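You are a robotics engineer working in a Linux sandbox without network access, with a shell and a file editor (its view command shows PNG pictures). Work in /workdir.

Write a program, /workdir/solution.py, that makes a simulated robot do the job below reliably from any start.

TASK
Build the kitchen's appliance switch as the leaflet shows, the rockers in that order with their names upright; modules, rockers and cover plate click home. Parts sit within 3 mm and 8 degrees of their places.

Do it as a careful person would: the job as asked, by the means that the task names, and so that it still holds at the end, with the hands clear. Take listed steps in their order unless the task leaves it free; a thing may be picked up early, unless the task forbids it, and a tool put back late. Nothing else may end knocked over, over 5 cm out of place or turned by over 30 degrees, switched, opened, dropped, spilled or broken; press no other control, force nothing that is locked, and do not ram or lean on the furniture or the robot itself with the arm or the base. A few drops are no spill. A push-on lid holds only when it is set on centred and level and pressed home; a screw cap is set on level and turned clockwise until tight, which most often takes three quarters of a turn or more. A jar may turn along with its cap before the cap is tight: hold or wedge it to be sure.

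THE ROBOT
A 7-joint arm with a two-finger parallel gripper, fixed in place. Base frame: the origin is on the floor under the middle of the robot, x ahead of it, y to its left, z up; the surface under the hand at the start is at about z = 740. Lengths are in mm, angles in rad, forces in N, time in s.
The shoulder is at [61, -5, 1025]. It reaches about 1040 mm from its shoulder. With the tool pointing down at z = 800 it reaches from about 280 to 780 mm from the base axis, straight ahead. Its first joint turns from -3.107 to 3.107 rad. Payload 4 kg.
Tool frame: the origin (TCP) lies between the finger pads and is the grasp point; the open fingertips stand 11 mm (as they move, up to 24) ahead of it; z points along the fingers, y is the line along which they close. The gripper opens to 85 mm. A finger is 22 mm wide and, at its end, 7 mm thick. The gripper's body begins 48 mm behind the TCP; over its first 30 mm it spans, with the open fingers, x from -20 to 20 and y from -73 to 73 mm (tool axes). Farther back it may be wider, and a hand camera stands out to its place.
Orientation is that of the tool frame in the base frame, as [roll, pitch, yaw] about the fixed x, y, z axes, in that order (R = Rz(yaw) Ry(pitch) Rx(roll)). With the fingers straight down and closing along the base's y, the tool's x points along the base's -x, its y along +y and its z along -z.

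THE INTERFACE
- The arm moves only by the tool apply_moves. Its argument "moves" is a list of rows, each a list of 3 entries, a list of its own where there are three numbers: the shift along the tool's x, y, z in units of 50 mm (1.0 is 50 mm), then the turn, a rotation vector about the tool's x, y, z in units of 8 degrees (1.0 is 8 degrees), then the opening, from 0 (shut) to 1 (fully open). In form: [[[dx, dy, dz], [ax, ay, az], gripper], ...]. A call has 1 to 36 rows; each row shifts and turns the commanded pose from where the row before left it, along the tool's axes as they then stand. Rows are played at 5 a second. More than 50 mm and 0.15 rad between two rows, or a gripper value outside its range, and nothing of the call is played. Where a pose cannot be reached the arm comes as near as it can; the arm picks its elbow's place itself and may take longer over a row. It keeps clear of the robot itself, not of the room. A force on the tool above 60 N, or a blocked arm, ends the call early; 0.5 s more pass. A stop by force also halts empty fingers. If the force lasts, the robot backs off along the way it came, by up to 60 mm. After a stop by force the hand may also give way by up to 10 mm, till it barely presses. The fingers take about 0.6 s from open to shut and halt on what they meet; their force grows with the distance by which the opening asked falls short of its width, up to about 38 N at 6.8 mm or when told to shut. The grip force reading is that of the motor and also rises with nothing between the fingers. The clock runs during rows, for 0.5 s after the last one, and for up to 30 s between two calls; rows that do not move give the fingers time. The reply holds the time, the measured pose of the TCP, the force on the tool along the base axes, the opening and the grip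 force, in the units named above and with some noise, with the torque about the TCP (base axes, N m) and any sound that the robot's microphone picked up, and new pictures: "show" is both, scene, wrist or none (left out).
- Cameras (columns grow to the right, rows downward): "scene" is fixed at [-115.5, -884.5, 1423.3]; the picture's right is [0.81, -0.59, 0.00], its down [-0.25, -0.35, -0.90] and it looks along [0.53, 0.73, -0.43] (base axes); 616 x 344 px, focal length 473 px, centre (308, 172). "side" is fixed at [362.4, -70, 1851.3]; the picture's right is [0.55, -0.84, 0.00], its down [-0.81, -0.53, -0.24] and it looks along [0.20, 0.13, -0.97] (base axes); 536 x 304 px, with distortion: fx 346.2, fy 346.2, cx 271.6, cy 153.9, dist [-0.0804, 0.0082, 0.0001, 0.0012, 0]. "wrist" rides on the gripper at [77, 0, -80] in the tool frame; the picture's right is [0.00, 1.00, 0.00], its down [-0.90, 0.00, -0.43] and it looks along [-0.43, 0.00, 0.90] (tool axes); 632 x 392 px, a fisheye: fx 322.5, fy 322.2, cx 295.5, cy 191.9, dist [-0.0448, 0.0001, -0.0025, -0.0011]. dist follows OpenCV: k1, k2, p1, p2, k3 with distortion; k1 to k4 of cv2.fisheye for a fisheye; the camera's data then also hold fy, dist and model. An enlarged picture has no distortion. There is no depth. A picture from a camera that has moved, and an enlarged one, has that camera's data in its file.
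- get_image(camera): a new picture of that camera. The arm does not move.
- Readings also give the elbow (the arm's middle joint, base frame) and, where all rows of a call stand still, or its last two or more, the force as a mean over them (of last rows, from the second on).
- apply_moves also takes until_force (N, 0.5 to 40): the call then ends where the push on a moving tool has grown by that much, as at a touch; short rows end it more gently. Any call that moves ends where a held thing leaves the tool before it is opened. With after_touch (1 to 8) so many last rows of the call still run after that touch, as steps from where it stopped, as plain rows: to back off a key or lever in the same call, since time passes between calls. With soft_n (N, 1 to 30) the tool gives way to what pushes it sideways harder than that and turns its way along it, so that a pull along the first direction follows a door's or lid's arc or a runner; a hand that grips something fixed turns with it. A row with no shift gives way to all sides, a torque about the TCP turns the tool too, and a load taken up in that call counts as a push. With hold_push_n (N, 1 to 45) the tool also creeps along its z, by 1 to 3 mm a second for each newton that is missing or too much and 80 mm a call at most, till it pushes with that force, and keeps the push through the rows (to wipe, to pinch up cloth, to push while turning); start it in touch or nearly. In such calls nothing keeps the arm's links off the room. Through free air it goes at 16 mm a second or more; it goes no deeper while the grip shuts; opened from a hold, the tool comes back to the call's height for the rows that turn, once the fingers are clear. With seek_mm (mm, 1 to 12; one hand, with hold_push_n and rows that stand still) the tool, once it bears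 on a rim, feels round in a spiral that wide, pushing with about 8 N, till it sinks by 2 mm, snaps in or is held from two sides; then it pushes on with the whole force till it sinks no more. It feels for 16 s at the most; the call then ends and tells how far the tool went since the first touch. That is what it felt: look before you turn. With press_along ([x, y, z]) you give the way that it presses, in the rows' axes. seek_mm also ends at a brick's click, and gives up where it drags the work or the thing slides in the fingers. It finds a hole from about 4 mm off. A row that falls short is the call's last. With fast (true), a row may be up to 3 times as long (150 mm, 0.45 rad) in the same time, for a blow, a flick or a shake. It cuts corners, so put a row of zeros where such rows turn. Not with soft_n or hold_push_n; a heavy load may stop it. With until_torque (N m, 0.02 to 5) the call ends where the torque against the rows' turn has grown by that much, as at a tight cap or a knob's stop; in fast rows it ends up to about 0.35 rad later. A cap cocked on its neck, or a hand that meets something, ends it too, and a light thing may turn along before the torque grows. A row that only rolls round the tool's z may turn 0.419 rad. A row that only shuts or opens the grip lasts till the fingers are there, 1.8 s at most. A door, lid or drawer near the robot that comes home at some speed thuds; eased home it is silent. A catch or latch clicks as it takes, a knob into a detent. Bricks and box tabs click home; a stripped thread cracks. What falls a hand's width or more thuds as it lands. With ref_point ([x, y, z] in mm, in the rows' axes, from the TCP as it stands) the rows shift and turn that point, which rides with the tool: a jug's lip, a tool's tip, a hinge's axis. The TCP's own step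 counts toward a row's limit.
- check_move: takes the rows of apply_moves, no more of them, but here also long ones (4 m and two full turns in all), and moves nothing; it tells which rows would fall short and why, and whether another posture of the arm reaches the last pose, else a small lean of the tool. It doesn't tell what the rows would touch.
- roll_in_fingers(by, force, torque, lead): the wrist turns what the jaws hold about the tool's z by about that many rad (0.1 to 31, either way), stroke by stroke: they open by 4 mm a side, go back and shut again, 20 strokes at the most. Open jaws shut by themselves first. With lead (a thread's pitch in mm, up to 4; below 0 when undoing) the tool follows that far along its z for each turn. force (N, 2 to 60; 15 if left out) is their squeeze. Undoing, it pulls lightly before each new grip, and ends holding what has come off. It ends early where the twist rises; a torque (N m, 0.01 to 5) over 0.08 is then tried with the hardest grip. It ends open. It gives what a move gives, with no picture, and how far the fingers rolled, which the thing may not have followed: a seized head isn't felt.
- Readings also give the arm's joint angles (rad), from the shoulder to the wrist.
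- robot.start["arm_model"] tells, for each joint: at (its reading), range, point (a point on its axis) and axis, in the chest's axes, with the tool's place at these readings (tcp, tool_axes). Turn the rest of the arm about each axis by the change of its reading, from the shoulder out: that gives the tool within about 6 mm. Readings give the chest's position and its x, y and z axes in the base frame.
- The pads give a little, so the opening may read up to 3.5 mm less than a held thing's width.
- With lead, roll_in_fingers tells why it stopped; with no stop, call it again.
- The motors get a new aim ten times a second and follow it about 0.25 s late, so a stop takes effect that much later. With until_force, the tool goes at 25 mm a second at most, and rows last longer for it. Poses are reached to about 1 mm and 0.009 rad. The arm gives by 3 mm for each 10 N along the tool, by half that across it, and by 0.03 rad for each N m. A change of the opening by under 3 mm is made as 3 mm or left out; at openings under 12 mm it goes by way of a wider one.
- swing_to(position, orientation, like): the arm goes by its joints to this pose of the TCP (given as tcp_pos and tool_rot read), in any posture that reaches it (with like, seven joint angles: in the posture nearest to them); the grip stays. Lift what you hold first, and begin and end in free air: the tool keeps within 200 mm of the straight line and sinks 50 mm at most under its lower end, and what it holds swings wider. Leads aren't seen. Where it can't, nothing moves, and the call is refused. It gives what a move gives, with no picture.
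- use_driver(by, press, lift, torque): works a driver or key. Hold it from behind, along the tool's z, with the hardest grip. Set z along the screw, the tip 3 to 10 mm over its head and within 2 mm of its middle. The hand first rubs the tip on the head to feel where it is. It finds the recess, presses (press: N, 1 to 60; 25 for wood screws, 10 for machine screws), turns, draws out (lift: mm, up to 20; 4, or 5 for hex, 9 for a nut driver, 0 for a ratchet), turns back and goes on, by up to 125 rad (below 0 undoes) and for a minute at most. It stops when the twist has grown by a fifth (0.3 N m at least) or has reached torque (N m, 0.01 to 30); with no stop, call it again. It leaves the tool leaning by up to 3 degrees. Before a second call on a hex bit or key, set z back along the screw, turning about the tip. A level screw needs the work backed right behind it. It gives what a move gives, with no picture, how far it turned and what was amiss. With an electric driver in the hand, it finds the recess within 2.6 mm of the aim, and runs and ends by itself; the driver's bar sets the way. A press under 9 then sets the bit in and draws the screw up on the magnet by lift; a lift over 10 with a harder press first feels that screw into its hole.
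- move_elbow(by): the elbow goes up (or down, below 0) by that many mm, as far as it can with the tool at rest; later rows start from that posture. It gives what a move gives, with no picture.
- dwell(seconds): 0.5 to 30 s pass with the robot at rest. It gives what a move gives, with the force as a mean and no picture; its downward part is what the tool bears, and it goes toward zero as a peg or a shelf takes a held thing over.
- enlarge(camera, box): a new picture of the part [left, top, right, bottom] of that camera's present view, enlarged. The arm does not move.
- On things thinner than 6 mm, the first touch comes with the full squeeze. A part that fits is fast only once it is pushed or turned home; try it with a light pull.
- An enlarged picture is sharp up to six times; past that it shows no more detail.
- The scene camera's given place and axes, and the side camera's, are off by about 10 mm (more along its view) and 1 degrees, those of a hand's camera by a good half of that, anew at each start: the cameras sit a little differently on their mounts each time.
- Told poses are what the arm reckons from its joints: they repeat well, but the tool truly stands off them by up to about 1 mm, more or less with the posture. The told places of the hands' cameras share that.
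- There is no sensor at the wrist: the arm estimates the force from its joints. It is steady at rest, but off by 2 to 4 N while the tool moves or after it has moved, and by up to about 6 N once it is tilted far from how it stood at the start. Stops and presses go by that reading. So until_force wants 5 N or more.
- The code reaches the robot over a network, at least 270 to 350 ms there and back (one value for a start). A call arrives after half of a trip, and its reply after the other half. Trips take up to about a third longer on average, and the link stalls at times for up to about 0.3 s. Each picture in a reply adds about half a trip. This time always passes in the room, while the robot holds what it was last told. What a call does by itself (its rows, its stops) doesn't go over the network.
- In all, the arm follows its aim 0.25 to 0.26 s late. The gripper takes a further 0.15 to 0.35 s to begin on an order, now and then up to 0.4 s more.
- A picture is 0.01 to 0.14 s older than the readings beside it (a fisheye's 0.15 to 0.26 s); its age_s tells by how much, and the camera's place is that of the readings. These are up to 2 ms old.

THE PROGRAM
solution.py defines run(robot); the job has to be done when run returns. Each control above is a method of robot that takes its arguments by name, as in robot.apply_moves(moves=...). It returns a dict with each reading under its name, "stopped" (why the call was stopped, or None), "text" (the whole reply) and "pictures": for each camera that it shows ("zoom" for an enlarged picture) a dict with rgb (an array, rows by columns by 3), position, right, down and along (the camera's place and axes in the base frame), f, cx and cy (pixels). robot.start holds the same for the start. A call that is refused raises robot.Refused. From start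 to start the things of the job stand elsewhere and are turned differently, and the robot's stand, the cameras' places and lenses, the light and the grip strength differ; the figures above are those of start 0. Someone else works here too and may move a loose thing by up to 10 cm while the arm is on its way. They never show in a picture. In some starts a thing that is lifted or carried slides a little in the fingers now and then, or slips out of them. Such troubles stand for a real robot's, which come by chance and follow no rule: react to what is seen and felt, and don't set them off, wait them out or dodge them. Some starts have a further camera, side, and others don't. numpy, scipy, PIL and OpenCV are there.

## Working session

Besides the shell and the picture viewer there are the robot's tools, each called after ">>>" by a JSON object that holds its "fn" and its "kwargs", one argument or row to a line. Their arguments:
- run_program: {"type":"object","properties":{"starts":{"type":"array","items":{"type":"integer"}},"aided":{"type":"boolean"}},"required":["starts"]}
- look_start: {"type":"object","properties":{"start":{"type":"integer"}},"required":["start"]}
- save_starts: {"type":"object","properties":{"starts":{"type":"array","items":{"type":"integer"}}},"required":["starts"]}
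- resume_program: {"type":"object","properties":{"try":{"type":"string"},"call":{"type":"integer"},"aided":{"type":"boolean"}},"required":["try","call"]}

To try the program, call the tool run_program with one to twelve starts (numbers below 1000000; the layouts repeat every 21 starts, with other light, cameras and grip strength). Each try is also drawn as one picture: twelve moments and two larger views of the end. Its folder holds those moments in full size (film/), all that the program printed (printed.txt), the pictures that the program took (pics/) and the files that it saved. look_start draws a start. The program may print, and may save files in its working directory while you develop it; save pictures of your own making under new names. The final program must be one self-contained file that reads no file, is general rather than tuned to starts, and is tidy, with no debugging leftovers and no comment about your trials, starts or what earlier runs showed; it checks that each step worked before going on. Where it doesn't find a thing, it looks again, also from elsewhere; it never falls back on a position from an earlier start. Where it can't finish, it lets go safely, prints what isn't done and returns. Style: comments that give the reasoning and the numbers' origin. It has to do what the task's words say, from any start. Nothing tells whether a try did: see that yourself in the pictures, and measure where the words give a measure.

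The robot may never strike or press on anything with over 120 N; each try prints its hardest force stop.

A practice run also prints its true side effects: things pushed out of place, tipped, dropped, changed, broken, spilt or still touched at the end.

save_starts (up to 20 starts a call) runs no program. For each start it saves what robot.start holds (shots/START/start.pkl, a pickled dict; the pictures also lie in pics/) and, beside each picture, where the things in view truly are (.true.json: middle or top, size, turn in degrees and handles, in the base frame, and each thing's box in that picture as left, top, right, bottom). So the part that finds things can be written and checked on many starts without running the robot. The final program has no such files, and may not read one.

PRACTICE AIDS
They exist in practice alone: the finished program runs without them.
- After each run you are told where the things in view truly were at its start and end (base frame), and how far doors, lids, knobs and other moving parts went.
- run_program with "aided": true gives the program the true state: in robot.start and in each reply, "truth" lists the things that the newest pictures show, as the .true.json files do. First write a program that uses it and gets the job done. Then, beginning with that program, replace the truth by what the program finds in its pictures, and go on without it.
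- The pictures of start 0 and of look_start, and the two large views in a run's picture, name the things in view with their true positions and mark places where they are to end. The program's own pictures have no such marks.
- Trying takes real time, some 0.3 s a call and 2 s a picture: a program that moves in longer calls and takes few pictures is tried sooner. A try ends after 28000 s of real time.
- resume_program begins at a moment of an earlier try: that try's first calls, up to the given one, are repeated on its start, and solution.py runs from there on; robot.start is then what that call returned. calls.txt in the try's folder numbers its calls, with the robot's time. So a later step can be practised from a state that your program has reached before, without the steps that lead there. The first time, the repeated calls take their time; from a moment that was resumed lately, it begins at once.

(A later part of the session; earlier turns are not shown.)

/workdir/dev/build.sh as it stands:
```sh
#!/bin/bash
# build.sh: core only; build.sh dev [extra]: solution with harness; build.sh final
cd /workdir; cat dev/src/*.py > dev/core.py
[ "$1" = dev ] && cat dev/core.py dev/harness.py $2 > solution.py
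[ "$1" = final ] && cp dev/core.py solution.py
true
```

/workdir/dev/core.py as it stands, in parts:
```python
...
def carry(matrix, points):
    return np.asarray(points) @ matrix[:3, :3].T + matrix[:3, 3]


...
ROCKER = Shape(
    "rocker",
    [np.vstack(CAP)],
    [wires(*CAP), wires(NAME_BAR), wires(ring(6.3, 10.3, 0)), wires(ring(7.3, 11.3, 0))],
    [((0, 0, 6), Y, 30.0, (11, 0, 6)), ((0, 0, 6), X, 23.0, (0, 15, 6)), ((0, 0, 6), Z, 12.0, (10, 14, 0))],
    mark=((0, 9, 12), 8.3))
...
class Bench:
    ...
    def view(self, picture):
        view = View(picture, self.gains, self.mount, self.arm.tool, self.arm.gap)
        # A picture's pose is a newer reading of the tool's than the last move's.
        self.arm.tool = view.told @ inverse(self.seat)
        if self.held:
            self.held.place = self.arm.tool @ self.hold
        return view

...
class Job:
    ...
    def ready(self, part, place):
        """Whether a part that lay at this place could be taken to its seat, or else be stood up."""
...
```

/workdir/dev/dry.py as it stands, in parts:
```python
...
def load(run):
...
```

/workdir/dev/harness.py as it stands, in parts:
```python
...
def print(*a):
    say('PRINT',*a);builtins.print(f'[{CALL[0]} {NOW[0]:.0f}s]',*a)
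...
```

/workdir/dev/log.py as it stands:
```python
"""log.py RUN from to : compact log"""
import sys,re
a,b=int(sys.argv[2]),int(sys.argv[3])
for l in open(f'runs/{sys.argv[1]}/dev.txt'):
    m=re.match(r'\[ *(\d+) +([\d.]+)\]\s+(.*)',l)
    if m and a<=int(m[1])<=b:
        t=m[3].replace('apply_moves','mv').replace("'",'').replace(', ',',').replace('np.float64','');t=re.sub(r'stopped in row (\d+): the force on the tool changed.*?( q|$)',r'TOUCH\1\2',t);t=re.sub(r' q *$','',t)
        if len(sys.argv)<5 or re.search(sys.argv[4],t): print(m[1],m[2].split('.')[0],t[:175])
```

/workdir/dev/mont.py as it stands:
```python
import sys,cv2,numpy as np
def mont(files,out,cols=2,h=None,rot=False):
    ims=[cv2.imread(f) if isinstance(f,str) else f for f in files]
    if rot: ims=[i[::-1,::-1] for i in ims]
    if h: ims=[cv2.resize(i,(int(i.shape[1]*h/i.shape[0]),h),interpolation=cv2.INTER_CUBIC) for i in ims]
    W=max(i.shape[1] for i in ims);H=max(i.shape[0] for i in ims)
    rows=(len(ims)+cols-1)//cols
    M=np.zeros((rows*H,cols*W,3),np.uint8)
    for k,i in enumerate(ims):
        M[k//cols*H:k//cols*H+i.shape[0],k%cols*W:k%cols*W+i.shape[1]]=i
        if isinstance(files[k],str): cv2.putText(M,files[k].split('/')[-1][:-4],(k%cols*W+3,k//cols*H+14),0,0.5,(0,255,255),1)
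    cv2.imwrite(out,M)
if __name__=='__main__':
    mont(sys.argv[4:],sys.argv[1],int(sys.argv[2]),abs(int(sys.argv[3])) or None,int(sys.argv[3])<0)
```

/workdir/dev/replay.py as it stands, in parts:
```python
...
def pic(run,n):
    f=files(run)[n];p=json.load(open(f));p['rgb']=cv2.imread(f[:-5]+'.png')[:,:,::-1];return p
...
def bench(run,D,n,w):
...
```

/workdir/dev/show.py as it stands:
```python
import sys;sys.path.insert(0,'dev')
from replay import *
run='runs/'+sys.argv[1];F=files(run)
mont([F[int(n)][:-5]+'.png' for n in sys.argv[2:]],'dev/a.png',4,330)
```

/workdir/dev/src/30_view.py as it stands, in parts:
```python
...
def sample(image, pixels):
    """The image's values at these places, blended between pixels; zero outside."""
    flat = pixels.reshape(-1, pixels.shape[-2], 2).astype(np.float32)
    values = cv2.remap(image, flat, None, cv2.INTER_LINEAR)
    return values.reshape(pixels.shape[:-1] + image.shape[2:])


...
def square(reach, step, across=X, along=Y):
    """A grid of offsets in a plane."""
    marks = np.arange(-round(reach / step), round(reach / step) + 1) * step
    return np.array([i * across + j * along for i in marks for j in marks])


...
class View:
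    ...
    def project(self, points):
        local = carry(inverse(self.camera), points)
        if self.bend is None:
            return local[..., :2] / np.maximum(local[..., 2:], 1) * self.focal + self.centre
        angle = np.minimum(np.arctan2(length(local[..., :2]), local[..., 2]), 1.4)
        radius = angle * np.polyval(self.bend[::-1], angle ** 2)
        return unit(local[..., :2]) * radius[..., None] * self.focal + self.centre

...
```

View /workdir/dev/a.png

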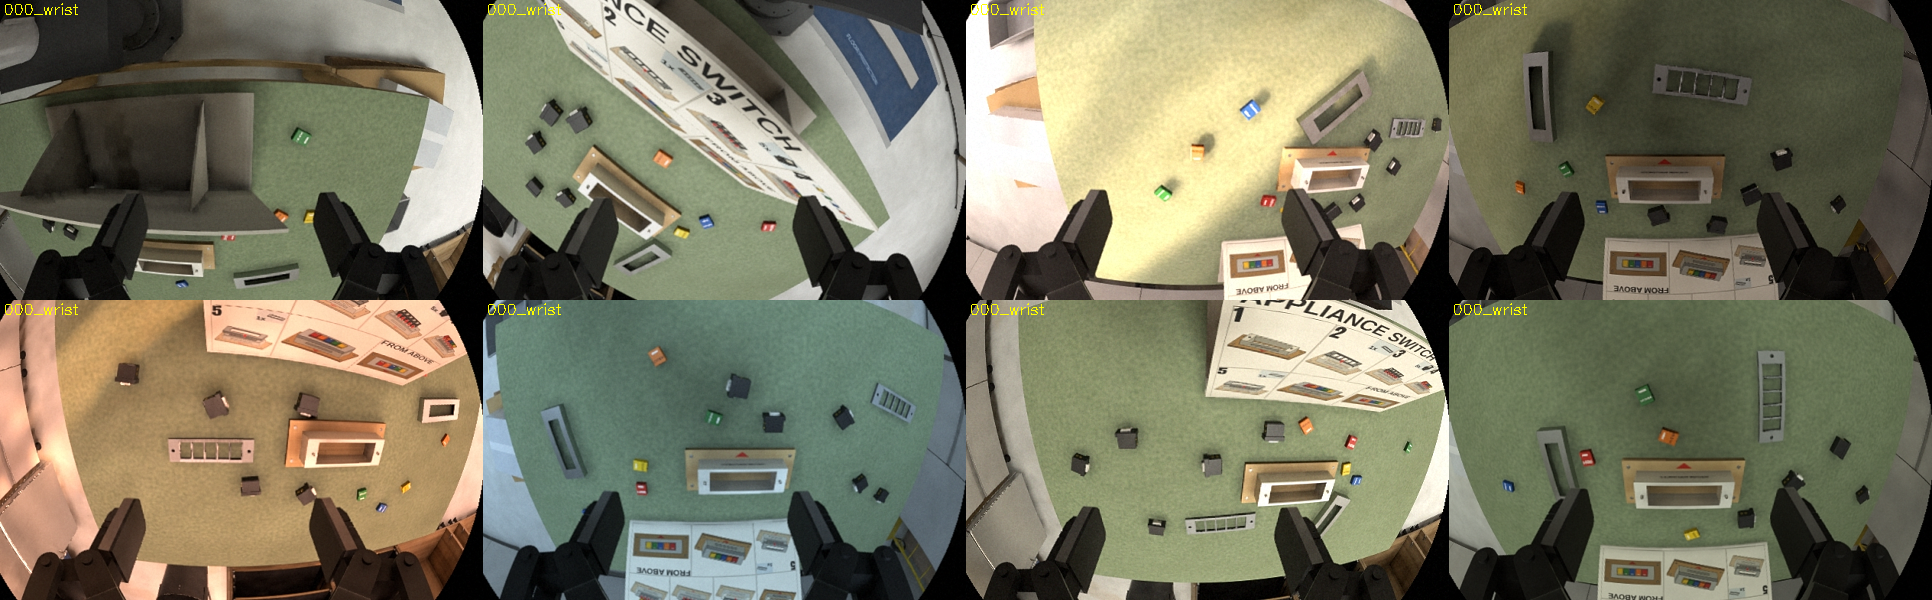

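```bash
cd /workdir; dev/build.sh dev; cp -r dev/src dev/src_036
```

```text
(no output)
```

>>> {"fn": "run_program", "kwargs": {
  "starts": [253,257,376,339,190,116,331,168,106,309,195,171]
}}

```text
start 253: the program ran to its end; ended at 1012 s after 552 calls; force stops 0; side effects: none; picture: runs/041_start253/film.png
truly, at the start (base frame, mm): grid frame middle [819.0, -1.0, 744.0], turned -94.0 degrees; switch module middle [460.0, 76.0, 752.0], turned 40.0 degrees; switch module middle [544.0, -92.0, 752.0], turned -123.0 degrees; switch module middle [486.0, 318.0, 752.0], turned 81.0 degrees; switch module middle [558.0, -11.0, 752.0], turned -29.0 degrees; switch module middle [481.0, 158.0, 752.0], turned 36.0 degrees; red hob rocker middle [523.0, 419.0, 746.0], turned -10.0 degrees; orange oven rocker middle [468.0, 528.0, 746.0], turned -34.0 degrees; blue fridge rocker middle [742.0, 286.0, 746.0], turned -155.0 degrees; green washer rocker middle [285.0, 548.0, 746.0], turned -25.0 degrees; yellow hood rocker middle [475.0, 599.0, 746.0], turned 86.0 degrees; steel cover plate middle [697.0, 525.0, 750.0], turned -80.0 degrees; appliance switch leaflet middle [308.0, 251.0, 873.0], turned 91.0 degrees
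truly, at the end (base frame, mm): grid frame middle [600.0, 271.0, 796.0], turned -90.0 degrees; switch module middle [600.0, 271.0, 794.0], turned 90.0 degrees; switch module middle [600.0, 321.0, 794.0], turned -90.0 degrees; switch module middle [600.0, 246.0, 794.0], turned 90.0 degrees; switch module middle [600.0, 296.0, 794.0], turned -90.0 degrees; switch module middle [600.0, 221.0, 794.0], turned -90.0 degrees; red hob rocker middle [600.0, 221.0, 815.0], turned 90.0 degrees; orange oven rocker middle [600.0, 246.0, 815.0], turned 91.0 degrees; blue fridge rocker middle [600.0, 271.0, 815.0], turned 90.0 degrees; green washer rocker middle [600.0, 296.0, 815.0], turned 91.0 degrees; yellow hood rocker middle [600.0, 321.0, 815.0], turned 90.0 degrees; steel cover plate middle [600.0, 270.0, 802.0], turned -90.0 degrees; appliance switch leaflet middle [308.0, 251.0, 873.0], turned 91.0 degrees
[552 1011s] The switch is built.
calls 552 t 1011.2 cpu 127

start 257: the program ran to its end; ended at 971 s after 503 calls; force stops 0; side effects: none; picture: runs/041_start257/film.png
truly, at the start (base frame, mm): grid frame middle [502.0, 234.0, 744.0], turned -137.0 degrees; switch module middle [516.0, 359.0, 752.0], turned 90.0 degrees; switch module middle [451.0, 78.0, 752.0], turned -121.0 degrees; switch module middle [822.0, 353.0, 752.0], turned -26.0 degrees; switch module middle [735.0, 127.0, 752.0], turned 45.0 degrees; switch module middle [684.0, 384.0, 752.0], turned -88.0 degrees; red hob rocker middle [679.0, -83.0, 746.0], turned -149.0 degrees; orange oven rocker middle [688.0, -160.0, 746.0], turned -87.0 degrees; blue fridge rocker middle [712.0, -286.0, 746.0], turned 152.0 degrees; green washer rocker middle [705.0, 44.0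, 746.0], turned 148.0 degrees; yellow hood rocker middle [592.0, -158.0, 746.0], turned -180.0 degrees; steel cover plate middle [413.0, -106.0, 750.0], turned 99.0 degrees
truly, at the end (base frame, mm): grid frame middle [600.0, 29.0, 796.0], turned 90.0 degrees; switch module middle [600.0, 29.0, 794.0], turned 90.0 degrees; switch module middle [600.0, 79.0, 794.0], turned -90.0 degrees; switch module middle [600.0, -21.0, 794.0], turned -90.0 degrees; switch module middle [600.0, 54.0, 794.0], turned 90.0 degrees; switch module middle [600.0, 4.0, 794.0], turned -90.0 degrees; red hob rocker middle [600.0, 79.0, 815.0], turned -90.0 degrees; orange oven rocker middle [600.0, 54.0, 815.0], turned -90.0 degrees; blue fridge rocker middle [600.0, 29.0, 815.0], turned -90.0 degrees; green washer rocker middle [600.0, 4.0, 815.0], turned -90.0 degrees; yellow hood rocker middle [600.0, -21.0, 815.0], turned -90.0 degrees; steel cover plate middle [600.0, 30.0, 802.0], turned 90.0 degrees; appliance switch leaflet middle [889.0, -34.0, 873.0], turned -90.0 degrees
[55 138s] Trying again: the arm did not get there (stopped in row 8: the held thing left the tool; the commanded pose is now the measured one).
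[503 970s] The switch is built.
calls 503 t 970.5 cpu 150

start 376: the program ran to its end; ended at 3208 s after 1152 calls; force stops 0; side effects: none; picture: runs/041_start376/film.png
truly, at the start (base frame, mm): grid frame middle [496.0, 348.0, 744.0], turned -87.0 degrees; switch module middle [476.0, 511.0, 752.0], turned -170.0 degrees; switch module middle [531.0, 199.0, 752.0], turned 55.0 degrees; switch module middle [605.0, 318.0, 752.0], turned 64.0 degrees; switch module middle [725.0, 137.0, 752.0], turned -135.0 degrees; switch module middle [708.0, 216.0, 752.0], turned 45.0 degrees; red hob rocker middle [678.0, -48.0, 746.0], turned 171.0 degrees; orange oven rocker middle [560.0, -204.0, 746.0], turned -93.0 degrees; blue fridge rocker middle [476.0, -111.0, 746.0], turned -137.0 degrees; green washer rocker middle [653.0, -273.0, 746.0], turned -43.0 degrees; yellow hood rocker middle [709.0, 6.0, 746.0], turned -138.0 degrees; steel cover plate middle [458.0, 69.0, 750.0], turned -50.0 degrees
truly, at the end (base frame, mm): grid frame middle [601.0, 80.0, 796.0], turned -90.0 degrees; switch module middle [601.0, 30.0, 794.0], turned 90.0 degrees; switch module middle [601.0, 55.0, 794.0], turned 90.0 degrees; switch module middle [601.0, 105.0, 794.0], turned -90.0 degrees; switch module middle [601.0, 130.0, 794.0], turned -90.0 degrees; switch module middle [601.0, 80.0, 794.0], turned 90.0 degrees; red hob rocker middle [601.0, 130.0, 815.0], turned -90.0 degrees; orange oven rocker middle [560.0, -204.0, 746.0], turned -93.0 degrees; blue fridge rocker middle [476.0, -111.0, 746.0], turned -137.0 degrees; green washer rocker middle [653.0, -273.0, 746.0], turned -43.0 degrees; yellow hood rocker middle [709.0, 6.0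, 746.0], turned -138.0 degrees; steel cover plate middle [458.0, 69.0, 750.0], turned -50.0 degrees
[493 1049s] Trying again: something that cannot be made out lies on the work.
[547 1225s] Trying again: something that cannot be made out lies on the work.
[613 1450s] Trying again: something that cannot be made out lies on the work.
[671 1627s] Trying again: something that cannot be made out lies on the work.
[730 1814s] Trying again: something that cannot be made out lies on the work.
[786 1998s] Trying again: something that cannot be made out lies on the work.
[853 2212s] Trying again: something that cannot be made out lies on the work.
[914 2428s] Trying again: something that cannot be made out lies on the work.
[961 2544s] Trying again: no orange rocker can be found.
[1023 2745s] Trying again: something that cannot be made out lies on the work.
[1090 2976s] Trying again: something that cannot be made out lies on the work.
[1149 3204s] Trying again: something that cannot be made out lies on the work.
[1151 3206s] Giving up: the orange rocker could not be mounted.
[1152 3208s] Not done: rockers, cover.
calls 1152 t 3208.0 cpu 1366

start 339: the program ran to its end; ended at 1059 s after 572 calls; force stops 0; side effects: none; picture: runs/041_start339/film.png
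truly, at the start (base frame, mm): grid frame middle [465.0, 97.0, 744.0], turned -97.0 degrees; switch module middle [750.0, 482.0, 752.0], turned 137.0 degrees; switch module middle [694.0, 213.0, 752.0], turned -152.0 degrees; switch module middle [779.0, 147.0, 752.0], turned 166.0 degrees; switch module middle [607.0, 266.0, 752.0], turned 18.0 degrees; switch module middle [748.0, 14.0, 752.0], turned -157.0 degrees; red hob rocker middle [781.0, -204.0, 746.0], turned 124.0 degrees; orange oven rocker middle [693.0, -330.0, 746.0], turned -106.0 degrees; blue fridge rocker middle [732.0, -114.0, 746.0], turned -88.0 degrees; green washer rocker middle [636.0, -180.0, 746.0], turned 115.0 degrees; yellow hood rocker middle [498.0, -95.0, 746.0], turned 49.0 degrees; steel cover plate middle [476.0, -210.0, 750.0], turned -5.0 degrees
truly, at the end (base frame, mm): grid frame middle [650.0, 30.0, 796.0], turned -90.0 degrees; switch module middle [650.0, -20.0, 794.0], turned 90.0 degrees; switch module middle [650.0, 55.0, 794.0], turned 90.0 degrees; switch module middle [650.0, 80.0, 794.0], turned -90.0 degrees; switch module middle [650.0, 30.0, 794.0], turned 90.0 degrees; switch module middle [650.0, 5.0, 794.0], turned -90.0 degrees; red hob rocker middle [650.0, 80.0, 815.0], turned -89.0 degrees; orange oven rocker middle [650.0, 55.0, 815.0], turned -90.0 degrees; blue fridge rocker middle [650.0, 30.0, 815.0], turned -90.0 degrees; green washer rocker middle [650.0, 5.0, 815.0], turned -90.0 degrees; yellow hood rocker middle [650.0, -20.0, 815.0], turned -90.0 degrees; steel cover plate middle [650.0, 30.0, 802.0], turned 90.0 degrees; appliance switch leaflet middle [925.0, 89.0, 873.0], turned -88.0 degrees
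[155 309s] Trying again: the fingers did not close on the module.
[360 690s] Trying again: the arm did not get there (stopped in row 1: the held thing left the tool; the commanded pose is now the measured one).
[572 1059s] The switch is built.
calls 572 t 1058.6 cpu 142

start 190: the program ran to its end; ended at 1077 s after 579 calls; force stops 0; side effects: none; picture: runs/041_start190/film.png
truly, at the start (base frame, mm): grid frame middle [819.0, -1.0, 744.0], turned -94.0 degrees; switch module middle [460.0, 76.0, 752.0], turned 40.0 degrees; switch module middle [544.0, -92.0, 752.0], turned -124.0 degrees; switch module middle [486.0, 318.0, 752.0], turned 81.0 degrees; switch module middle [558.0, -11.0, 752.0], turned -29.0 degrees; switch module middle [481.0, 158.0, 752.0], turned 36.0 degrees; red hob rocker middle [523.0, 419.0, 746.0], turned -10.0 degrees; orange oven rocker middle [468.0, 528.0, 746.0], turned -34.0 degrees; blue fridge rocker middle [742.0, 286.0, 746.0], turned -155.0 degrees; green washer rocker middle [285.0, 548.0, 746.0], turned -25.0 degrees; yellow hood rocker middle [475.0, 599.0, 746.0], turned 86.0 degrees; steel cover plate middle [698.0, 525.0, 750.0], turned -80.0 degrees; appliance switch leaflet middle [308.0, 251.0, 873.0], turned 91.0 degrees
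truly, at the end (base frame, mm): grid frame middle [600.0, 270.0, 796.0], turned -90.0 degrees; switch module middle [600.0, 270.0, 794.0], turned 90.0 degrees; switch module middle [600.0, 320.0, 794.0], turned -90.0 degrees; switch module middle [600.0, 220.0, 794.0], turned 90.0 degrees; switch module middle [600.0, 295.0, 794.0], turned 90.0 degrees; switch module middle [600.0, 245.0, 794.0], turned 90.0 degrees; red hob rocker middle [600.0, 220.0, 815.0], turned 90.0 degrees; orange oven rocker middle [600.0, 245.0, 815.0], turned 90.0 degrees; blue fridge rocker middle [600.0, 270.0, 815.0], turned 90.0 degrees; green washer rocker middle [600.0, 295.0, 815.0], turned 90.0 degrees; yellow hood rocker middle [600.0, 320.0, 815.0], turned 90.0 degrees; steel cover plate middle [600.0, 270.0, 802.0], turned -90.0 degrees; appliance switch leaflet middle [308.0, 251.0, 873.0], turned 91.0 degrees
[369 703s] Trying again: the red rocker is no longer where it was.
[579 1076s] The switch is built.
calls 579 t 1076.3 cpu 128

start 116: the program ran to its end; ended at 1048 s after 561 calls; force stops 0; side effects: none; picture: runs/041_start116/film.png
truly, at the start (base frame, mm): grid frame middle [484.0, 512.0, 744.0], turned -104.0 degrees; switch module middle [524.0, 349.0, 752.0], turned -48.0 degrees; switch module middle [472.0, 115.0, 752.0], turned 79.0 degrees; switch module middle [539.0, 188.0, 752.0], turned 1.0 degrees; switch module middle [700.0, 453.0, 752.0], turned 128.0 degrees; switch module middle [751.0, 560.0, 752.0], turned 159.0 degrees; red hob rocker middle [701.0, -89.0, 746.0], turned 88.0 degrees; orange oven rocker middle [415.0, -30.0, 746.0], turned 118.0 degrees; blue fridge rocker middle [790.0, -257.0, 746.0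], turned -155.0 degrees; green washer rocker middle [534.0, 71.0, 746.0], turned -20.0 degrees; yellow hood rocker middle [639.0, -83.0, 746.0], turned 171.0 degrees; steel cover plate middle [585.0, -266.0, 750.0], turned 9.0 degrees
truly, at the end (base frame, mm): grid frame middle [650.0, 130.0, 796.0], turned -90.0 degrees; switch module middle [650.0, 130.0, 794.0], turned -90.0 degrees; switch module middle [650.0, 180.0, 794.0], turned 90.0 degrees; switch module middle [650.0, 155.0, 794.0], turned -90.0 degrees; switch module middle [650.0, 80.0, 794.0], turned -90.0 degrees; switch module middle [650.0, 105.0, 794.0], turned 90.0 degrees; red hob rocker middle [650.0, 180.0, 815.0], turned -90.0 degrees; orange oven rocker middle [650.0, 155.0, 815.0], turned -90.0 degrees; blue fridge rocker middle [650.0, 130.0, 815.0], turned -90.0 degrees; green washer rocker middle [650.0, 105.0, 815.0], turned -90.0 degrees; yellow hood rocker middle [650.0, 80.0, 815.0], turned -90.0 degrees; steel cover plate middle [650.0, 130.0, 802.0], turned 90.0 degrees; appliance switch leaflet middle [899.0, 73.0, 873.0], turned -89.0 degrees
[252 489s] Trying again: the arm did not get there (stopped in row 14: the held thing left the tool; the commanded pose is now the measured one).
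[494 930s] Trying again: the fingers did not close on the yellow rocker.
[561 1048s] The switch is built.
calls 561 t 1047.5 cpu 125

start 331: the program ran to its end; ended at 872 s after 477 calls; force stops 0; side effects: none; picture: runs/041_start331/film.png
truly, at the start (base frame, mm): grid frame middle [719.0, -185.0, 744.0], turned -85.0 degrees; switch module middle [553.0, -497.0, 752.0], turned -110.0 degrees; switch module middle [491.0, -380.0, 752.0], turned 0.0 degrees; switch module middle [479.0, -94.0, 752.0], turned 180.0 degrees; switch module middle [724.0, -340.0, 752.0], turned -8.0 degrees; switch module middle [551.0, -215.0, 752.0], turned 94.0 degrees; red hob rocker middle [502.0, 113.0, 746.0], turned 76.0 degrees; orange oven rocker middle [466.0, -21.0, 746.0], turned -53.0 degrees; blue fridge rocker middle [608.0, 168.0, 746.0], turned -3.0 degrees; green washer rocker middle [516.0, 363.0, 746.0], turned 71.0 degrees; yellow hood rocker middle [572.0, 118.0, 746.0], turned 98.0 degrees; steel cover plate middle [733.0, 103.0, 750.0], turned -22.0 degrees; appliance switch leaflet middle [322.0, -18.0, 873.0], turned 89.0 degrees
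truly, at the end (base frame, mm): grid frame middle [600.0, -30.0, 796.0], turned -90.0 degrees; switch module middle [600.0, 20.0, 794.0], turned -90.0 degrees; switch module middle [600.0, -5.0, 794.0], turned 90.0 degrees; switch module middle [600.0, -55.0, 794.0], turned 90.0 degrees; switch module middle [600.0, -30.0, 794.0], turned 90.0 degrees; switch module middle [600.0, -80.0, 794.0], turned 90.0 degrees; red hob rocker middle [600.0, -80.0, 815.0], turned 90.0 degrees; orange oven rocker middle [600.0, -55.0, 815.0], turned 90.0 degrees; blue fridge rocker middle [600.0, -30.0, 815.0], turned 90.0 degrees; green washer rocker middle [600.0, -5.0, 815.0], turned 90.0 degrees; yellow hood rocker middle [600.0, 20.0, 815.0], turned 90.0 degrees; steel cover plate middle [600.0, -30.0, 802.0], turned -90.0 degrees; appliance switch leaflet middle [322.0, -18.0, 873.0], turned 89.0 degrees
[477 872s] The switch is built.
calls 477 t 871.7 cpu 113

start 168: the program ran to its end; ended at 931 s after 513 calls; force stops 0; side effects: none; picture: runs/041_start168/film.png
truly, at the start (base frame, mm): grid frame middle [480.0, 233.0, 744.0], turned -173.0 degrees; switch module middle [573.0, 418.0, 752.0], turned -108.0 degrees; switch module middle [878.0, 377.0, 752.0], turned -47.0 degrees; switch module middle [653.0, 314.0, 752.0], turned -33.0 degrees; switch module middle [748.0, 222.0, 752.0], turned -82.0 degrees; switch module middle [714.0, 569.0, 752.0], turned -51.0 degrees; red hob rocker middle [598.0, -104.0, 746.0], turned 101.0 degrees; orange oven rocker middle [555.0, 52.0, 746.0], turned 160.0 degrees; blue fridge rocker middle [681.0, -341.0, 746.0], turned -13.0 degrees; green washer rocker middle [480.0, 13.0, 746.0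], turned 112.0 degrees; yellow hood rocker middle [795.0, 103.0, 746.0], turned -156.0 degrees; steel cover plate middle [623.0, -169.0, 750.0], turned 2.0 degrees
truly, at the end (base frame, mm): grid frame middle [650.0, 80.0, 796.0], turned 90.0 degrees; switch module middle [650.0, 80.0, 794.0], turned -90.0 degrees; switch module middle [650.0, 55.0, 794.0], turned -90.0 degrees; switch module middle [650.0, 105.0, 794.0], turned -90.0 degrees; switch module middle [650.0, 130.0, 794.0], turned -90.0 degrees; switch module middle [650.0, 30.0, 794.0], turned -90.0 degrees; red hob rocker middle [650.0, 130.0, 815.0], turned -90.0 degrees; orange oven rocker middle [650.0, 105.0, 815.0], turned -90.0 degrees; blue fridge rocker middle [650.0, 80.0, 815.0], turned -90.0 degrees; green washer rocker middle [650.0, 55.0, 815.0], turned -90.0 degrees; yellow hood rocker middle [650.0, 30.0, 815.0], turned -90.0 degrees; steel cover plate middle [650.0, 80.0, 802.0], turned 90.0 degrees; appliance switch leaflet middle [942.0, 89.0, 873.0], turned -89.0 degrees
[513 930s] The switch is built.
calls 513 t 930.4 cpu 111

start 106: the program ran to its end; ended at 1073 s after 592 calls; force stops 0; side effects: none; picture: runs/041_start106/film.png
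truly, at the start (base frame, mm): grid frame middle [819.0, -1.0, 744.0], turned -94.0 degrees; switch module middle [460.0, 76.0, 752.0], turned 40.0 degrees; switch module middle [544.0, -92.0, 752.0], turned -123.0 degrees; switch module middle [486.0, 318.0, 752.0], turned 81.0 degrees; switch module middle [558.0, -11.0, 752.0], turned -29.0 degrees; switch module middle [481.0, 158.0, 752.0], turned 36.0 degrees; red hob rocker middle [523.0, 419.0, 746.0], turned -10.0 degrees; orange oven rocker middle [468.0, 528.0, 746.0], turned -34.0 degrees; blue fridge rocker middle [742.0, 286.0, 746.0], turned -155.0 degrees; green washer rocker middle [285.0, 548.0, 746.0], turned -25.0 degrees; yellow hood rocker middle [475.0, 599.0, 746.0], turned 86.0 degrees; steel cover plate middle [697.0, 525.0, 750.0], turned -80.0 degrees; appliance switch leaflet middle [308.0, 251.0, 873.0], turned 91.0 degrees
truly, at the end (base frame, mm): grid frame middle [600.0, 270.0, 796.0], turned -90.0 degrees; switch module middle [600.0, 270.0, 794.0], turned 90.0 degrees; switch module middle [600.0, 320.0, 794.0], turned -90.0 degrees; switch module middle [600.0, 245.0, 794.0], turned 90.0 degrees; switch module middle [600.0, 295.0, 794.0], turned 90.0 degrees; switch module middle [600.0, 220.0, 794.0], turned 90.0 degrees; red hob rocker middle [600.0, 220.0, 815.0], turned 90.0 degrees; orange oven rocker middle [600.0, 245.0, 815.0], turned 92.0 degrees; blue fridge rocker middle [600.0, 270.0, 815.0], turned 90.0 degrees; green washer rocker middle [600.0, 295.0, 815.0], turned 90.0 degrees; yellow hood rocker middle [600.0, 320.0, 815.0], turned 90.0 degrees; steel cover plate middle [600.0, 270.0, 802.0], turned -90.0 degrees; appliance switch leaflet middle [308.0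, 251.0, 873.0], turned 91.0 degrees
[534 971s] Trying again: the arm did not get there (stopped in row 1: the held thing left the tool; the commanded pose is now the measured one).
[563 1020s] Trying again: the arm did not get there (stopped in row 6: the held thing left the tool; the commanded pose is now the measured one).
[592 1072s] The switch is built.
calls 592 t 1072.0 cpu 138

start 309: the program ran to its end; ended at 888 s after 487 calls; force stops 0; side effects: none; picture: runs/041_start309/film.png
truly, at the start (base frame, mm): grid frame middle [533.0, 517.0, 744.0], turned -13.0 degrees; switch module middle [804.0, 390.0, 752.0], turned -27.0 degrees; switch module middle [679.0, 620.0, 752.0], turned 169.0 degrees; switch module middle [490.0, 419.0, 752.0], turned 121.0 degrees; switch module middle [686.0, 428.0, 752.0], turned -76.0 degrees; switch module middle [429.0, 239.0, 752.0], turned 27.0 degrees; red hob rocker middle [704.0, 149.0, 746.0], turned 48.0 degrees; orange oven rocker middle [604.0, -212.0, 746.0], turned 55.0 degrees; blue fridge rocker middle [462.0, -1.0, 746.0], turned -42.0 degrees; green washer rocker middle [552.0, -135.0, 746.0], turned 89.0 degrees; yellow hood rocker middle [664.0, -125.0, 746.0], turned 160.0 degrees; steel cover plate middle [424.0, 122.0, 750.0], turned -31.0 degrees
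truly, at the end (base frame, mm): grid frame middle [601.0, 179.0, 796.0], turned -90.0 degrees; switch module middle [601.0, 154.0, 794.0], turned -90.0 degrees; switch module middle [601.0, 129.0, 794.0], turned 90.0 degrees; switch module middle [601.0, 204.0, 794.0], turned 90.0 degrees; switch module middle [601.0, 229.0, 794.0], turned -90.0 degrees; switch module middle [601.0, 179.0, 794.0], turned -90.0 degrees; red hob rocker middle [601.0, 229.0, 815.0], turned -90.0 degrees; orange oven rocker middle [601.0, 204.0, 815.0], turned -90.0 degrees; blue fridge rocker middle [601.0, 179.0, 815.0], turned -90.0 degrees; green washer rocker middle [601.0, 154.0, 815.0], turned -90.0 degrees; yellow hood rocker middle [601.0, 129.0, 815.0], turned -89.0 degrees; steel cover plate middle [600.0, 180.0, 802.0], turned -90.0 degrees; appliance switch leaflet middle [868.0, 102.0, 873.0], turned -91.0 degrees
[487 887s] The switch is built.
calls 487 t 887.2 cpu 107

start 195: the program ran to its end; ended at 1112 s after 558 calls; force stops 0; side effects: none; picture: runs/041_start195/film.png
truly, at the start (base frame, mm): grid frame middle [485.0, 187.0, 744.0], turned 177.0 degrees; switch module middle [627.0, 425.0, 752.0], turned 172.0 degrees; switch module middle [943.0, 410.0, 752.0], turned 90.0 degrees; switch module middle [746.0, 226.0, 752.0], turned 163.0 degrees; switch module middle [562.0, 463.0, 752.0], turned 3.0 degrees; switch module middle [659.0, 362.0, 752.0], turned 85.0 degrees; red hob rocker middle [767.0, 97.0, 746.0], turned -92.0 degrees; orange oven rocker middle [490.0, 104.0, 746.0], turned 161.0 degrees; blue fridge rocker middle [945.0, -190.0, 746.0], turned 164.0 degrees; green washer rocker middle [767.0, -165.0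, 746.0], turned -164.0 degrees; yellow hood rocker middle [733.0, -39.0, 746.0], turned -30.0 degrees; steel cover plate middle [603.0, -257.0, 750.0], turned -94.0 degrees
truly, at the end (base frame, mm): grid frame middle [650.0, 80.0, 796.0], turned 90.0 degrees; switch module middle [650.0, 80.0, 794.0], turned 90.0 degrees; switch module middle [650.0, 30.0, 794.0], turned 90.0 degrees; switch module middle [650.0, 130.0, 794.0], turned 90.0 degrees; switch module middle [650.0, 55.0, 794.0], turned -91.0 degrees; switch module middle [650.0, 105.0, 794.0], turned 90.0 degrees; red hob rocker middle [650.0, 130.0, 815.0], turned -90.0 degrees; orange oven rocker middle [650.0, 105.0, 815.0], turned -90.0 degrees; blue fridge rocker middle [650.0, 80.0, 815.0], turned -90.0 degrees; green washer rocker middle [650.0, 55.0, 815.0], turned -91.0 degrees; yellow hood rocker middle [650.0, 30.0, 815.0], turned -91.0 degrees; steel cover plate middle [650.0, 80.0, 802.0], turned -90.0 degrees; appliance switch leaflet middle [919.0, 70.0, 873.0], turned -89.0 degrees
[62 157s] Trying again: the fingers did not close on the frame.
[558 1112s] The switch is built.
calls 558 t 1111.5 cpu 184

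start 171: the program ran to its end; ended at 1071 s after 567 calls; force stops 0; side effects: none; picture: runs/041_start171/film.png
truly, at the start (base frame, mm): grid frame middle [465.0, 97.0, 744.0], turned -97.0 degrees; switch module middle [750.0, 482.0, 752.0], turned 137.0 degrees; switch module middle [694.0, 213.0, 752.0], turned -152.0 degrees; switch module middle [779.0, 147.0, 752.0], turned 166.0 degrees; switch module middle [607.0, 266.0, 752.0], turned 18.0 degrees; switch module middle [748.0, 14.0, 752.0], turned -157.0 degrees; red hob rocker middle [781.0, -204.0, 746.0], turned 124.0 degrees; orange oven rocker middle [693.0, -330.0, 746.0], turned -106.0 degrees; blue fridge rocker middle [732.0, -114.0, 746.0], turned -88.0 degrees; green washer rocker middle [636.0, -180.0, 746.0], turned 115.0 degrees; yellow hood rocker middle [498.0, -95.0, 746.0], turned 49.0 degrees; steel cover plate middle [476.0, -210.0, 750.0], turned -5.0 degrees
truly, at the end (base frame, mm): grid frame middle [650.0, 30.0, 796.0], turned -90.0 degrees; switch module middle [650.0, -20.0, 794.0], turned 90.0 degrees; switch module middle [650.0, 5.0, 794.0], turned -90.0 degrees; switch module middle [650.0, 80.0, 794.0], turned 90.0 degrees; switch module middle [650.0, 30.0, 794.0], turned -90.0 degrees; switch module middle [650.0, 55.0, 794.0], turned -90.0 degrees; red hob rocker middle [650.0, 80.0, 815.0], turned -90.0 degrees; orange oven rocker middle [650.0, 55.0, 815.0], turned -90.0 degrees; blue fridge rocker middle [650.0, 30.0, 815.0], turned -90.0 degrees; green washer rocker middle [650.0, 5.0, 815.0], turned -90.0 degrees; yellow hood rocker middle [650.0, -20.0, 815.0], turned -89.0 degrees; steel cover plate middle [650.0, 30.0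, 802.0], turned 90.0 degrees; appliance switch leaflet middle [925.0, 89.0, 873.0], turned -88.0 degrees
[55 136s] Trying again: the arm did not get there (stopped in row 1: the held thing left the tool; the commanded pose is now the measured one).
[188 387s] Trying again: the arm did not get there (stopped in row 4: the held thing left the tool; the commanded pose is now the measured one).
[567 1070s] The switch is built.
calls 567 t 1069.9 cpu 137
```

```bash
cd /workdir; ls runs | tail -14 | tr '\n' ' '; python dev/log.py 041_start376 0 500 'recognise|mount|PRINT|tilted|survey' | cut -c1-150 | head -90
```

```text
035_start258 035_start259 041_start106 041_start116 041_start168 041_start171 041_start190 041_start195 041_start253 041_start257 041_start309 041_start331 041_start339 041_start376 9 22 recognise [box] [581.0,88.0] -> box [602.4,76.5,795.9,-0.3,-0.1,-89.8] 0.9 0.91
10 22 recognise [box] [498.0,344.0] -> None None 0.2 1.15
22 51 > survey []
25 56 recognise [module,rocker] [726.0,140.0] -> module [731.0,142.7,751.1,2.9,86.5,47.4] 0.72 2.88
26 56 recognise [module,rocker] [709.0,219.0] -> module [704.0,212.1,752.3,-3.9,-86.6,49.0] 0.8 3.0
27 56 recognise [module,rocker] [709.0,7.0] -> yellow rocker [709.3,6.4,740.9,0.0,-0.0,-138.5] 0.9 3.18
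28 56 recognise [module,rocker] [606.0,322.0] -> module [603.2,313.8,752.0,2.2,86.7,-113.9] 0.85 3.04
29 56 recognise [module,rocker] [653.0,-270.0] -> green rocker [652.1,-271.8,740.3,-0.1,0.0,-43.1] 0.84 3.19
30 56 recognise [module,rocker] [476.0,514.0] -> module [484.6,514.0,752.1,0.5,86.7,10.3] 0.76 3.15
35 84 recognise [module,rocker] [679.0,-52.0] -> red rocker [679.8,-48.4,740.3,0.0,0.1,170.6] 0.8 2.99
42 100 recognise [frame,cover] [498.0,349.0] -> frame [497.0,348.8,740.1,-0.3,-0.2,92.4] 0.72 5.0
43 100 recognise [module,rocker] [529.0,200.0] -> module [526.6,194.1,751.4,5.5,-86.4,48.6] 0.83 3.81
44 100 recognise [rocker] [558.0,-196.0] -> green rocker [558.9,-203.7,739.7,0.1,0.1,-93.5] 0.81 1.78
45 100 recognise [module,rocker] [651.0,-268.0] -> green rocker [651.5,-272.4,739.7,0.0,0.0,-43.2] 0.82 3.83
48 119 recognise [frame,cover] [457.0,69.0] -> cover [458.4,69.8,740.8,0.1,-0.0,130.2] 0.86 5.21
49 119 recognise [module,rocker] [476.0,-108.0] -> blue rocker [475.5,-109.7,740.8,0.1,-0.1,-137.1] 0.9 3.88
50 119 recognise [rocker] [561.0,-195.0] -> green rocker [559.2,-204.3,739.8,0.1,0.0,-93.8] 0.78 1.85
51 119 recognise [module,rocker] [651.0,-269.0] -> green rocker [651.8,-273.4,739.9,-0.0,-0.0,-43.2] 0.89 3.77
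54 139 recognise [rocker] [557.0,-201.0] -> None None 0.9 1.65
57 144 recognise [rocker] [555.0,-198.0] -> None None 0.72 1.54
62 154 recognise [rocker] [550.0,-209.0] -> yellow rocker [561.1,-205.9,740.2,-0.0,0.1,-93.3] 0.74 1.35
63 154 recognise [module,rocker] [707.0,1.0] -> yellow rocker [710.2,3.1,740.3,-0.2,-0.0,-137.3] 0.84 4.02
71 176 recognise [module,rocker] [550.0,-191.0] -> yellow rocker [557.2,-203.3,739.7,0.0,0.0,-93.1] 0.72 4.41
72 176 recognise [module,rocker] [705.0,9.0] -> yellow rocker [706.4,5.7,740.3,0.0,-0.0,-139.4] 0.82 4.39
76 194 > mount [frame]
79 197 recognise [rocker] [560.0,-198.0] -> green rocker [559.6,-204.0,740.0,0.1,-0.0,-93.6] 0.82 1.94
80 197 recognise [module,rocker] [651.0,-269.0] -> green rocker [652.0,-273.0,740.0,-0.0,-0.0,-43.3] 0.9 4.33
100 234 > mount [module]
103 239 recognise [rocker] [557.0,-193.0] -> yellow rocker [559.5,-203.4,740.5,0.1,-0.2,-93.7] 0.86 1.82
104 239 recognise [module,rocker] [709.0,6.0] -> yellow rocker [708.9,5.8,741.2,0.1,0.2,-138.4] 0.82 3.72
191 409 > mount [module]
194 412 recognise [rocker] [558.0,-200.0] -> green rocker [559.5,-203.4,740.7,0.1,-0.3,-93.6] 0.89 1.92
195 412 recognise [module,rocker] [650.0,-270.0] -> green rocker [651.9,-272.8,740.0,-0.1,0.0,-43.3] 0.93 3.85
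251 520 > mount [module]
254 523 recognise [module,rocker] [556.0,-194.0] -> yellow rocker [559.5,-203.2,740.9,0.1,-0.3,-93.7] 0.89 3.75
255 523 recognise [module,rocker] [709.0,6.0] -> yellow rocker [708.9,5.8,741.4,0.1,0.2,-138.5] 0.83 3.69
260 539 recognise [rocker] [556.0,-205.0] -> green rocker [559.7,-204.9,740.8,0.0,0.0,-93.5] 0.97 1.64
261 539 recognise [module,rocker] [650.0,-273.0] -> green rocker [652.2,-273.3,740.2,0.2,0.2,-43.2] 0.9 3.34
279 576 recognise [rocker] [559.0,-201.0] -> yellow rocker [560.1,-204.3,741.1,0.0,0.0,-93.5] 0.97 1.8
297 612 > mount [module]
300 615 recognise [module,rocker] [709.0,6.0] -> yellow rocker [709.1,5.9,741.1,0.1,0.2,-138.5] 0.81 3.35
301 615 recognise [rocker] [558.0,-193.0] -> green rocker [559.4,-203.7,740.0,0.1,-0.0,-93.7] 0.83 1.57
302 615 recognise [module,rocker] [651.0,-270.0] -> green rocker [651.8,-272.7,739.9,-0.0,0.0,-43.3] 0.92 3.33
343 705 > mount [module]
346 708 recognise [rocker] [560.0,-197.0] -> yellow rocker [559.4,-203.7,740.4,0.1,-0.2,-93.7] 0.85 1.61
347 708 recognise [module,rocker] [709.0,7.0] -> yellow rocker [709.0,5.8,741.2,0.1,0.2,-138.5] 0.81 3.43
407 819 > mount [red rocker]
410 823 recognise [rocker] [558.0,-199.0] -> green rocker [559.6,-203.6,740.1,0.1,-0.1,-93.7] 0.83 1.6
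411 823 recognise [module,rocker] [651.0,-269.0] -> green rocker [652.1,-272.7,739.9,-0.0,0.0,-43.2] 0.93 3.45
434 869 > mount [orange rocker]
437 872 recognise [rocker] [561.0,-198.0] -> yellow rocker [559.7,-203.7,740.2,0.1,-0.1,-93.7] 0.85 1.54
438 872 recognise [module,rocker] [709.0,6.0] -> yellow rocker [709.3,5.7,741.0,0.1,0.2,-138.5] 0.84 3.3
442 880 recognise [rocker] [560.0,-198.0] -> yellow rocker [559.7,-203.7,740.2,0.1,-0.1,-93.7] 0.86 1.46
443 880 recognise [module,rocker] [709.0,6.0] -> yellow rocker [709.2,5.7,741.0,0.1,0.2,-138.4] 0.82 2.58
444 880 tilted rocker [926.0,-138.0,752.0] None 0.64 3.97 []
444 880 tilted rocker [852.0,-154.0,752.0] None 0.82 3.88 []
451 908 tilted rocker [563.0,3.0,812.0] None 0.48 16.97 []
451 908 > survey []
464 950 tilted rocker [559.0,-196.0,755.0] None 0.75 5.68 []
464 950 recognise [rocker] [559.0,-196.0] -> green rocker [558.9,-203.5,739.5,0.0,0.1,-93.4] None 6.91
465 950 recognise [module,rocker] [651.0,-268.0] -> green rocker [651.3,-272.5,739.6,0.0,0.0,-43.3] 0.85 2.58
468 964 recognise [rocker] [559.0,-198.0] -> yellow rocker [559.2,-204.1,739.9,0.1,0.0,-94.1] 0.81 1.23
469 964 recognise [module,rocker] [708.0,7.0] -> yellow rocker [708.9,5.7,741.2,0.1,-0.2,-138.9] 0.84 2.83
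472 973 recognise [rocker] [557.0,-202.0] -> None None 0.91 1.24
475 977 tilted rocker [553.0,-200.0,755.0] None 0.7 5.67 []
475 977 recognise [rocker] [553.0,-200.0] -> None None None 6.88
480 994 tilted rocker [550.0,-189.0,755.0] None 0.75 5.39 []
480 994 recognise [module,rocker] [550.0,-189.0] -> yellow rocker [557.5,-203.9,739.7,-0.0,0.0,-93.4] None 7.92
481 994 recognise [rocker] [710.0,4.0] -> yellow rocker [706.7,5.4,740.3,0.0,-0.0,-139.3] 0.82 1.19
486 1015 tilted rocker [553.0,-210.0,755.0] None 0.74 6.54 []
486 1015 recognise [rocker] [553.0,-210.0] -> yellow rocker [561.3,-206.0,740.1,-0.0,0.1,-93.2] None 7.78
487 1015 recognise [module,rocker] [706.0,-1.0] -> yellow rocker [710.1,3.1,740.2,-0.1,-0.0,-137.0] 0.87 3.39
493 1049 PRINT Trying again: something that cannot be made out lies on the work.
500 1060 recognise [rocker] [560.0,-198.0] -> yellow rocker [559.5,-203.9,740.2,0.1,-0.1,-93.6] 0.84 1.7
```

```bash
cd /workdir; python dev/show.py 041_start376 44 54 57 62 260 279 436 278; python - <<'E'
import sys;sys.path.insert(0,'dev')
from replay import *
run='runs/041_start376';D=pickle.load(open(run+'/log.pkl','rb'))
for e in D['log']:
    if e[0]=='recognise' and e[5] and e[5][0]=='rocker' and e[1]<280:
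        w=dict(e[2],built=[],things=[],held=None);b=bench(run,D,e[1],w);v=b.view(pic(run,e[1]));pl=e[5][2]
        c=np.median(sample(v.rgb,v.project(carry(pl,ROCKER.middle+square(4,1)))),0)
        print(e[1],e[5][1],pl[:2,3].round(),(c/b.gains).round(),c.round())
print(b.gains)
E
```

```text
27 yellow rocker [709.   6.] [232. 179.  83.] [198. 179.  89.]
29 green rocker [ 652. -272.] [138. 224. 114.] [118. 224. 123.]
35 red rocker [680. -48.] [253.  74.  61.] [216.  74.  66.]
44 green rocker [ 559. -204.] [255. 248. 176.] [217. 248. 190.]
45 green rocker [ 651. -272.] [130. 216. 108.] [111. 216. 116.]
49 blue rocker [ 476. -110.] [122. 172. 250.] [104. 172. 270.]
50 green rocker [ 559. -204.] [255. 254. 187.] [218. 254. 201.]
51 green rocker [ 652. -273.] [144. 245. 119.] [123. 245. 128.]
62 yellow rocker [ 561. -206.] [253. 246. 170.] [216. 246. 183.]
63 yellow rocker [710.   3.] [254. 216.  54.] [217. 216.  58.]
71 yellow rocker [ 557. -203.] [247. 192. 110.] [211. 192. 118.]
72 yellow rocker [706.   6.] [254. 225.  85.] [217. 225.  91.]
79 green rocker [ 560. -204.] [254. 254. 186.] [217. 254. 201.]
80 green rocker [ 652. -273.] [158. 254. 131.] [135. 254. 141.]
103 yellow rocker [ 559. -203.] [254. 243. 171.] [217. 243. 184.]
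104 yellow rocker [709.   6.] [254. 201.  58.] [217. 201.  63.]
194 green rocker [ 559. -203.] [255. 251. 175.] [217. 251. 189.]
195 green rocker [ 652. -273.] [149. 251. 124.] [127. 251. 134.]
254 yellow rocker [ 559. -203.] [254. 241. 170.] [217. 241. 184.]
255 yellow rocker [709.   6.] [254. 197.  56.] [217. 197.  61.]
260 green rocker [ 560. -205.] [254. 249. 172.] [217. 249. 186.]
261 green rocker [ 652. -273.] [128. 225. 106.] [110. 225. 114.]
279 yellow rocker [ 560. -204.] [254. 195. 114.] [217. 195. 122.]
[0.85427266 1.         1.0780985 ]
```

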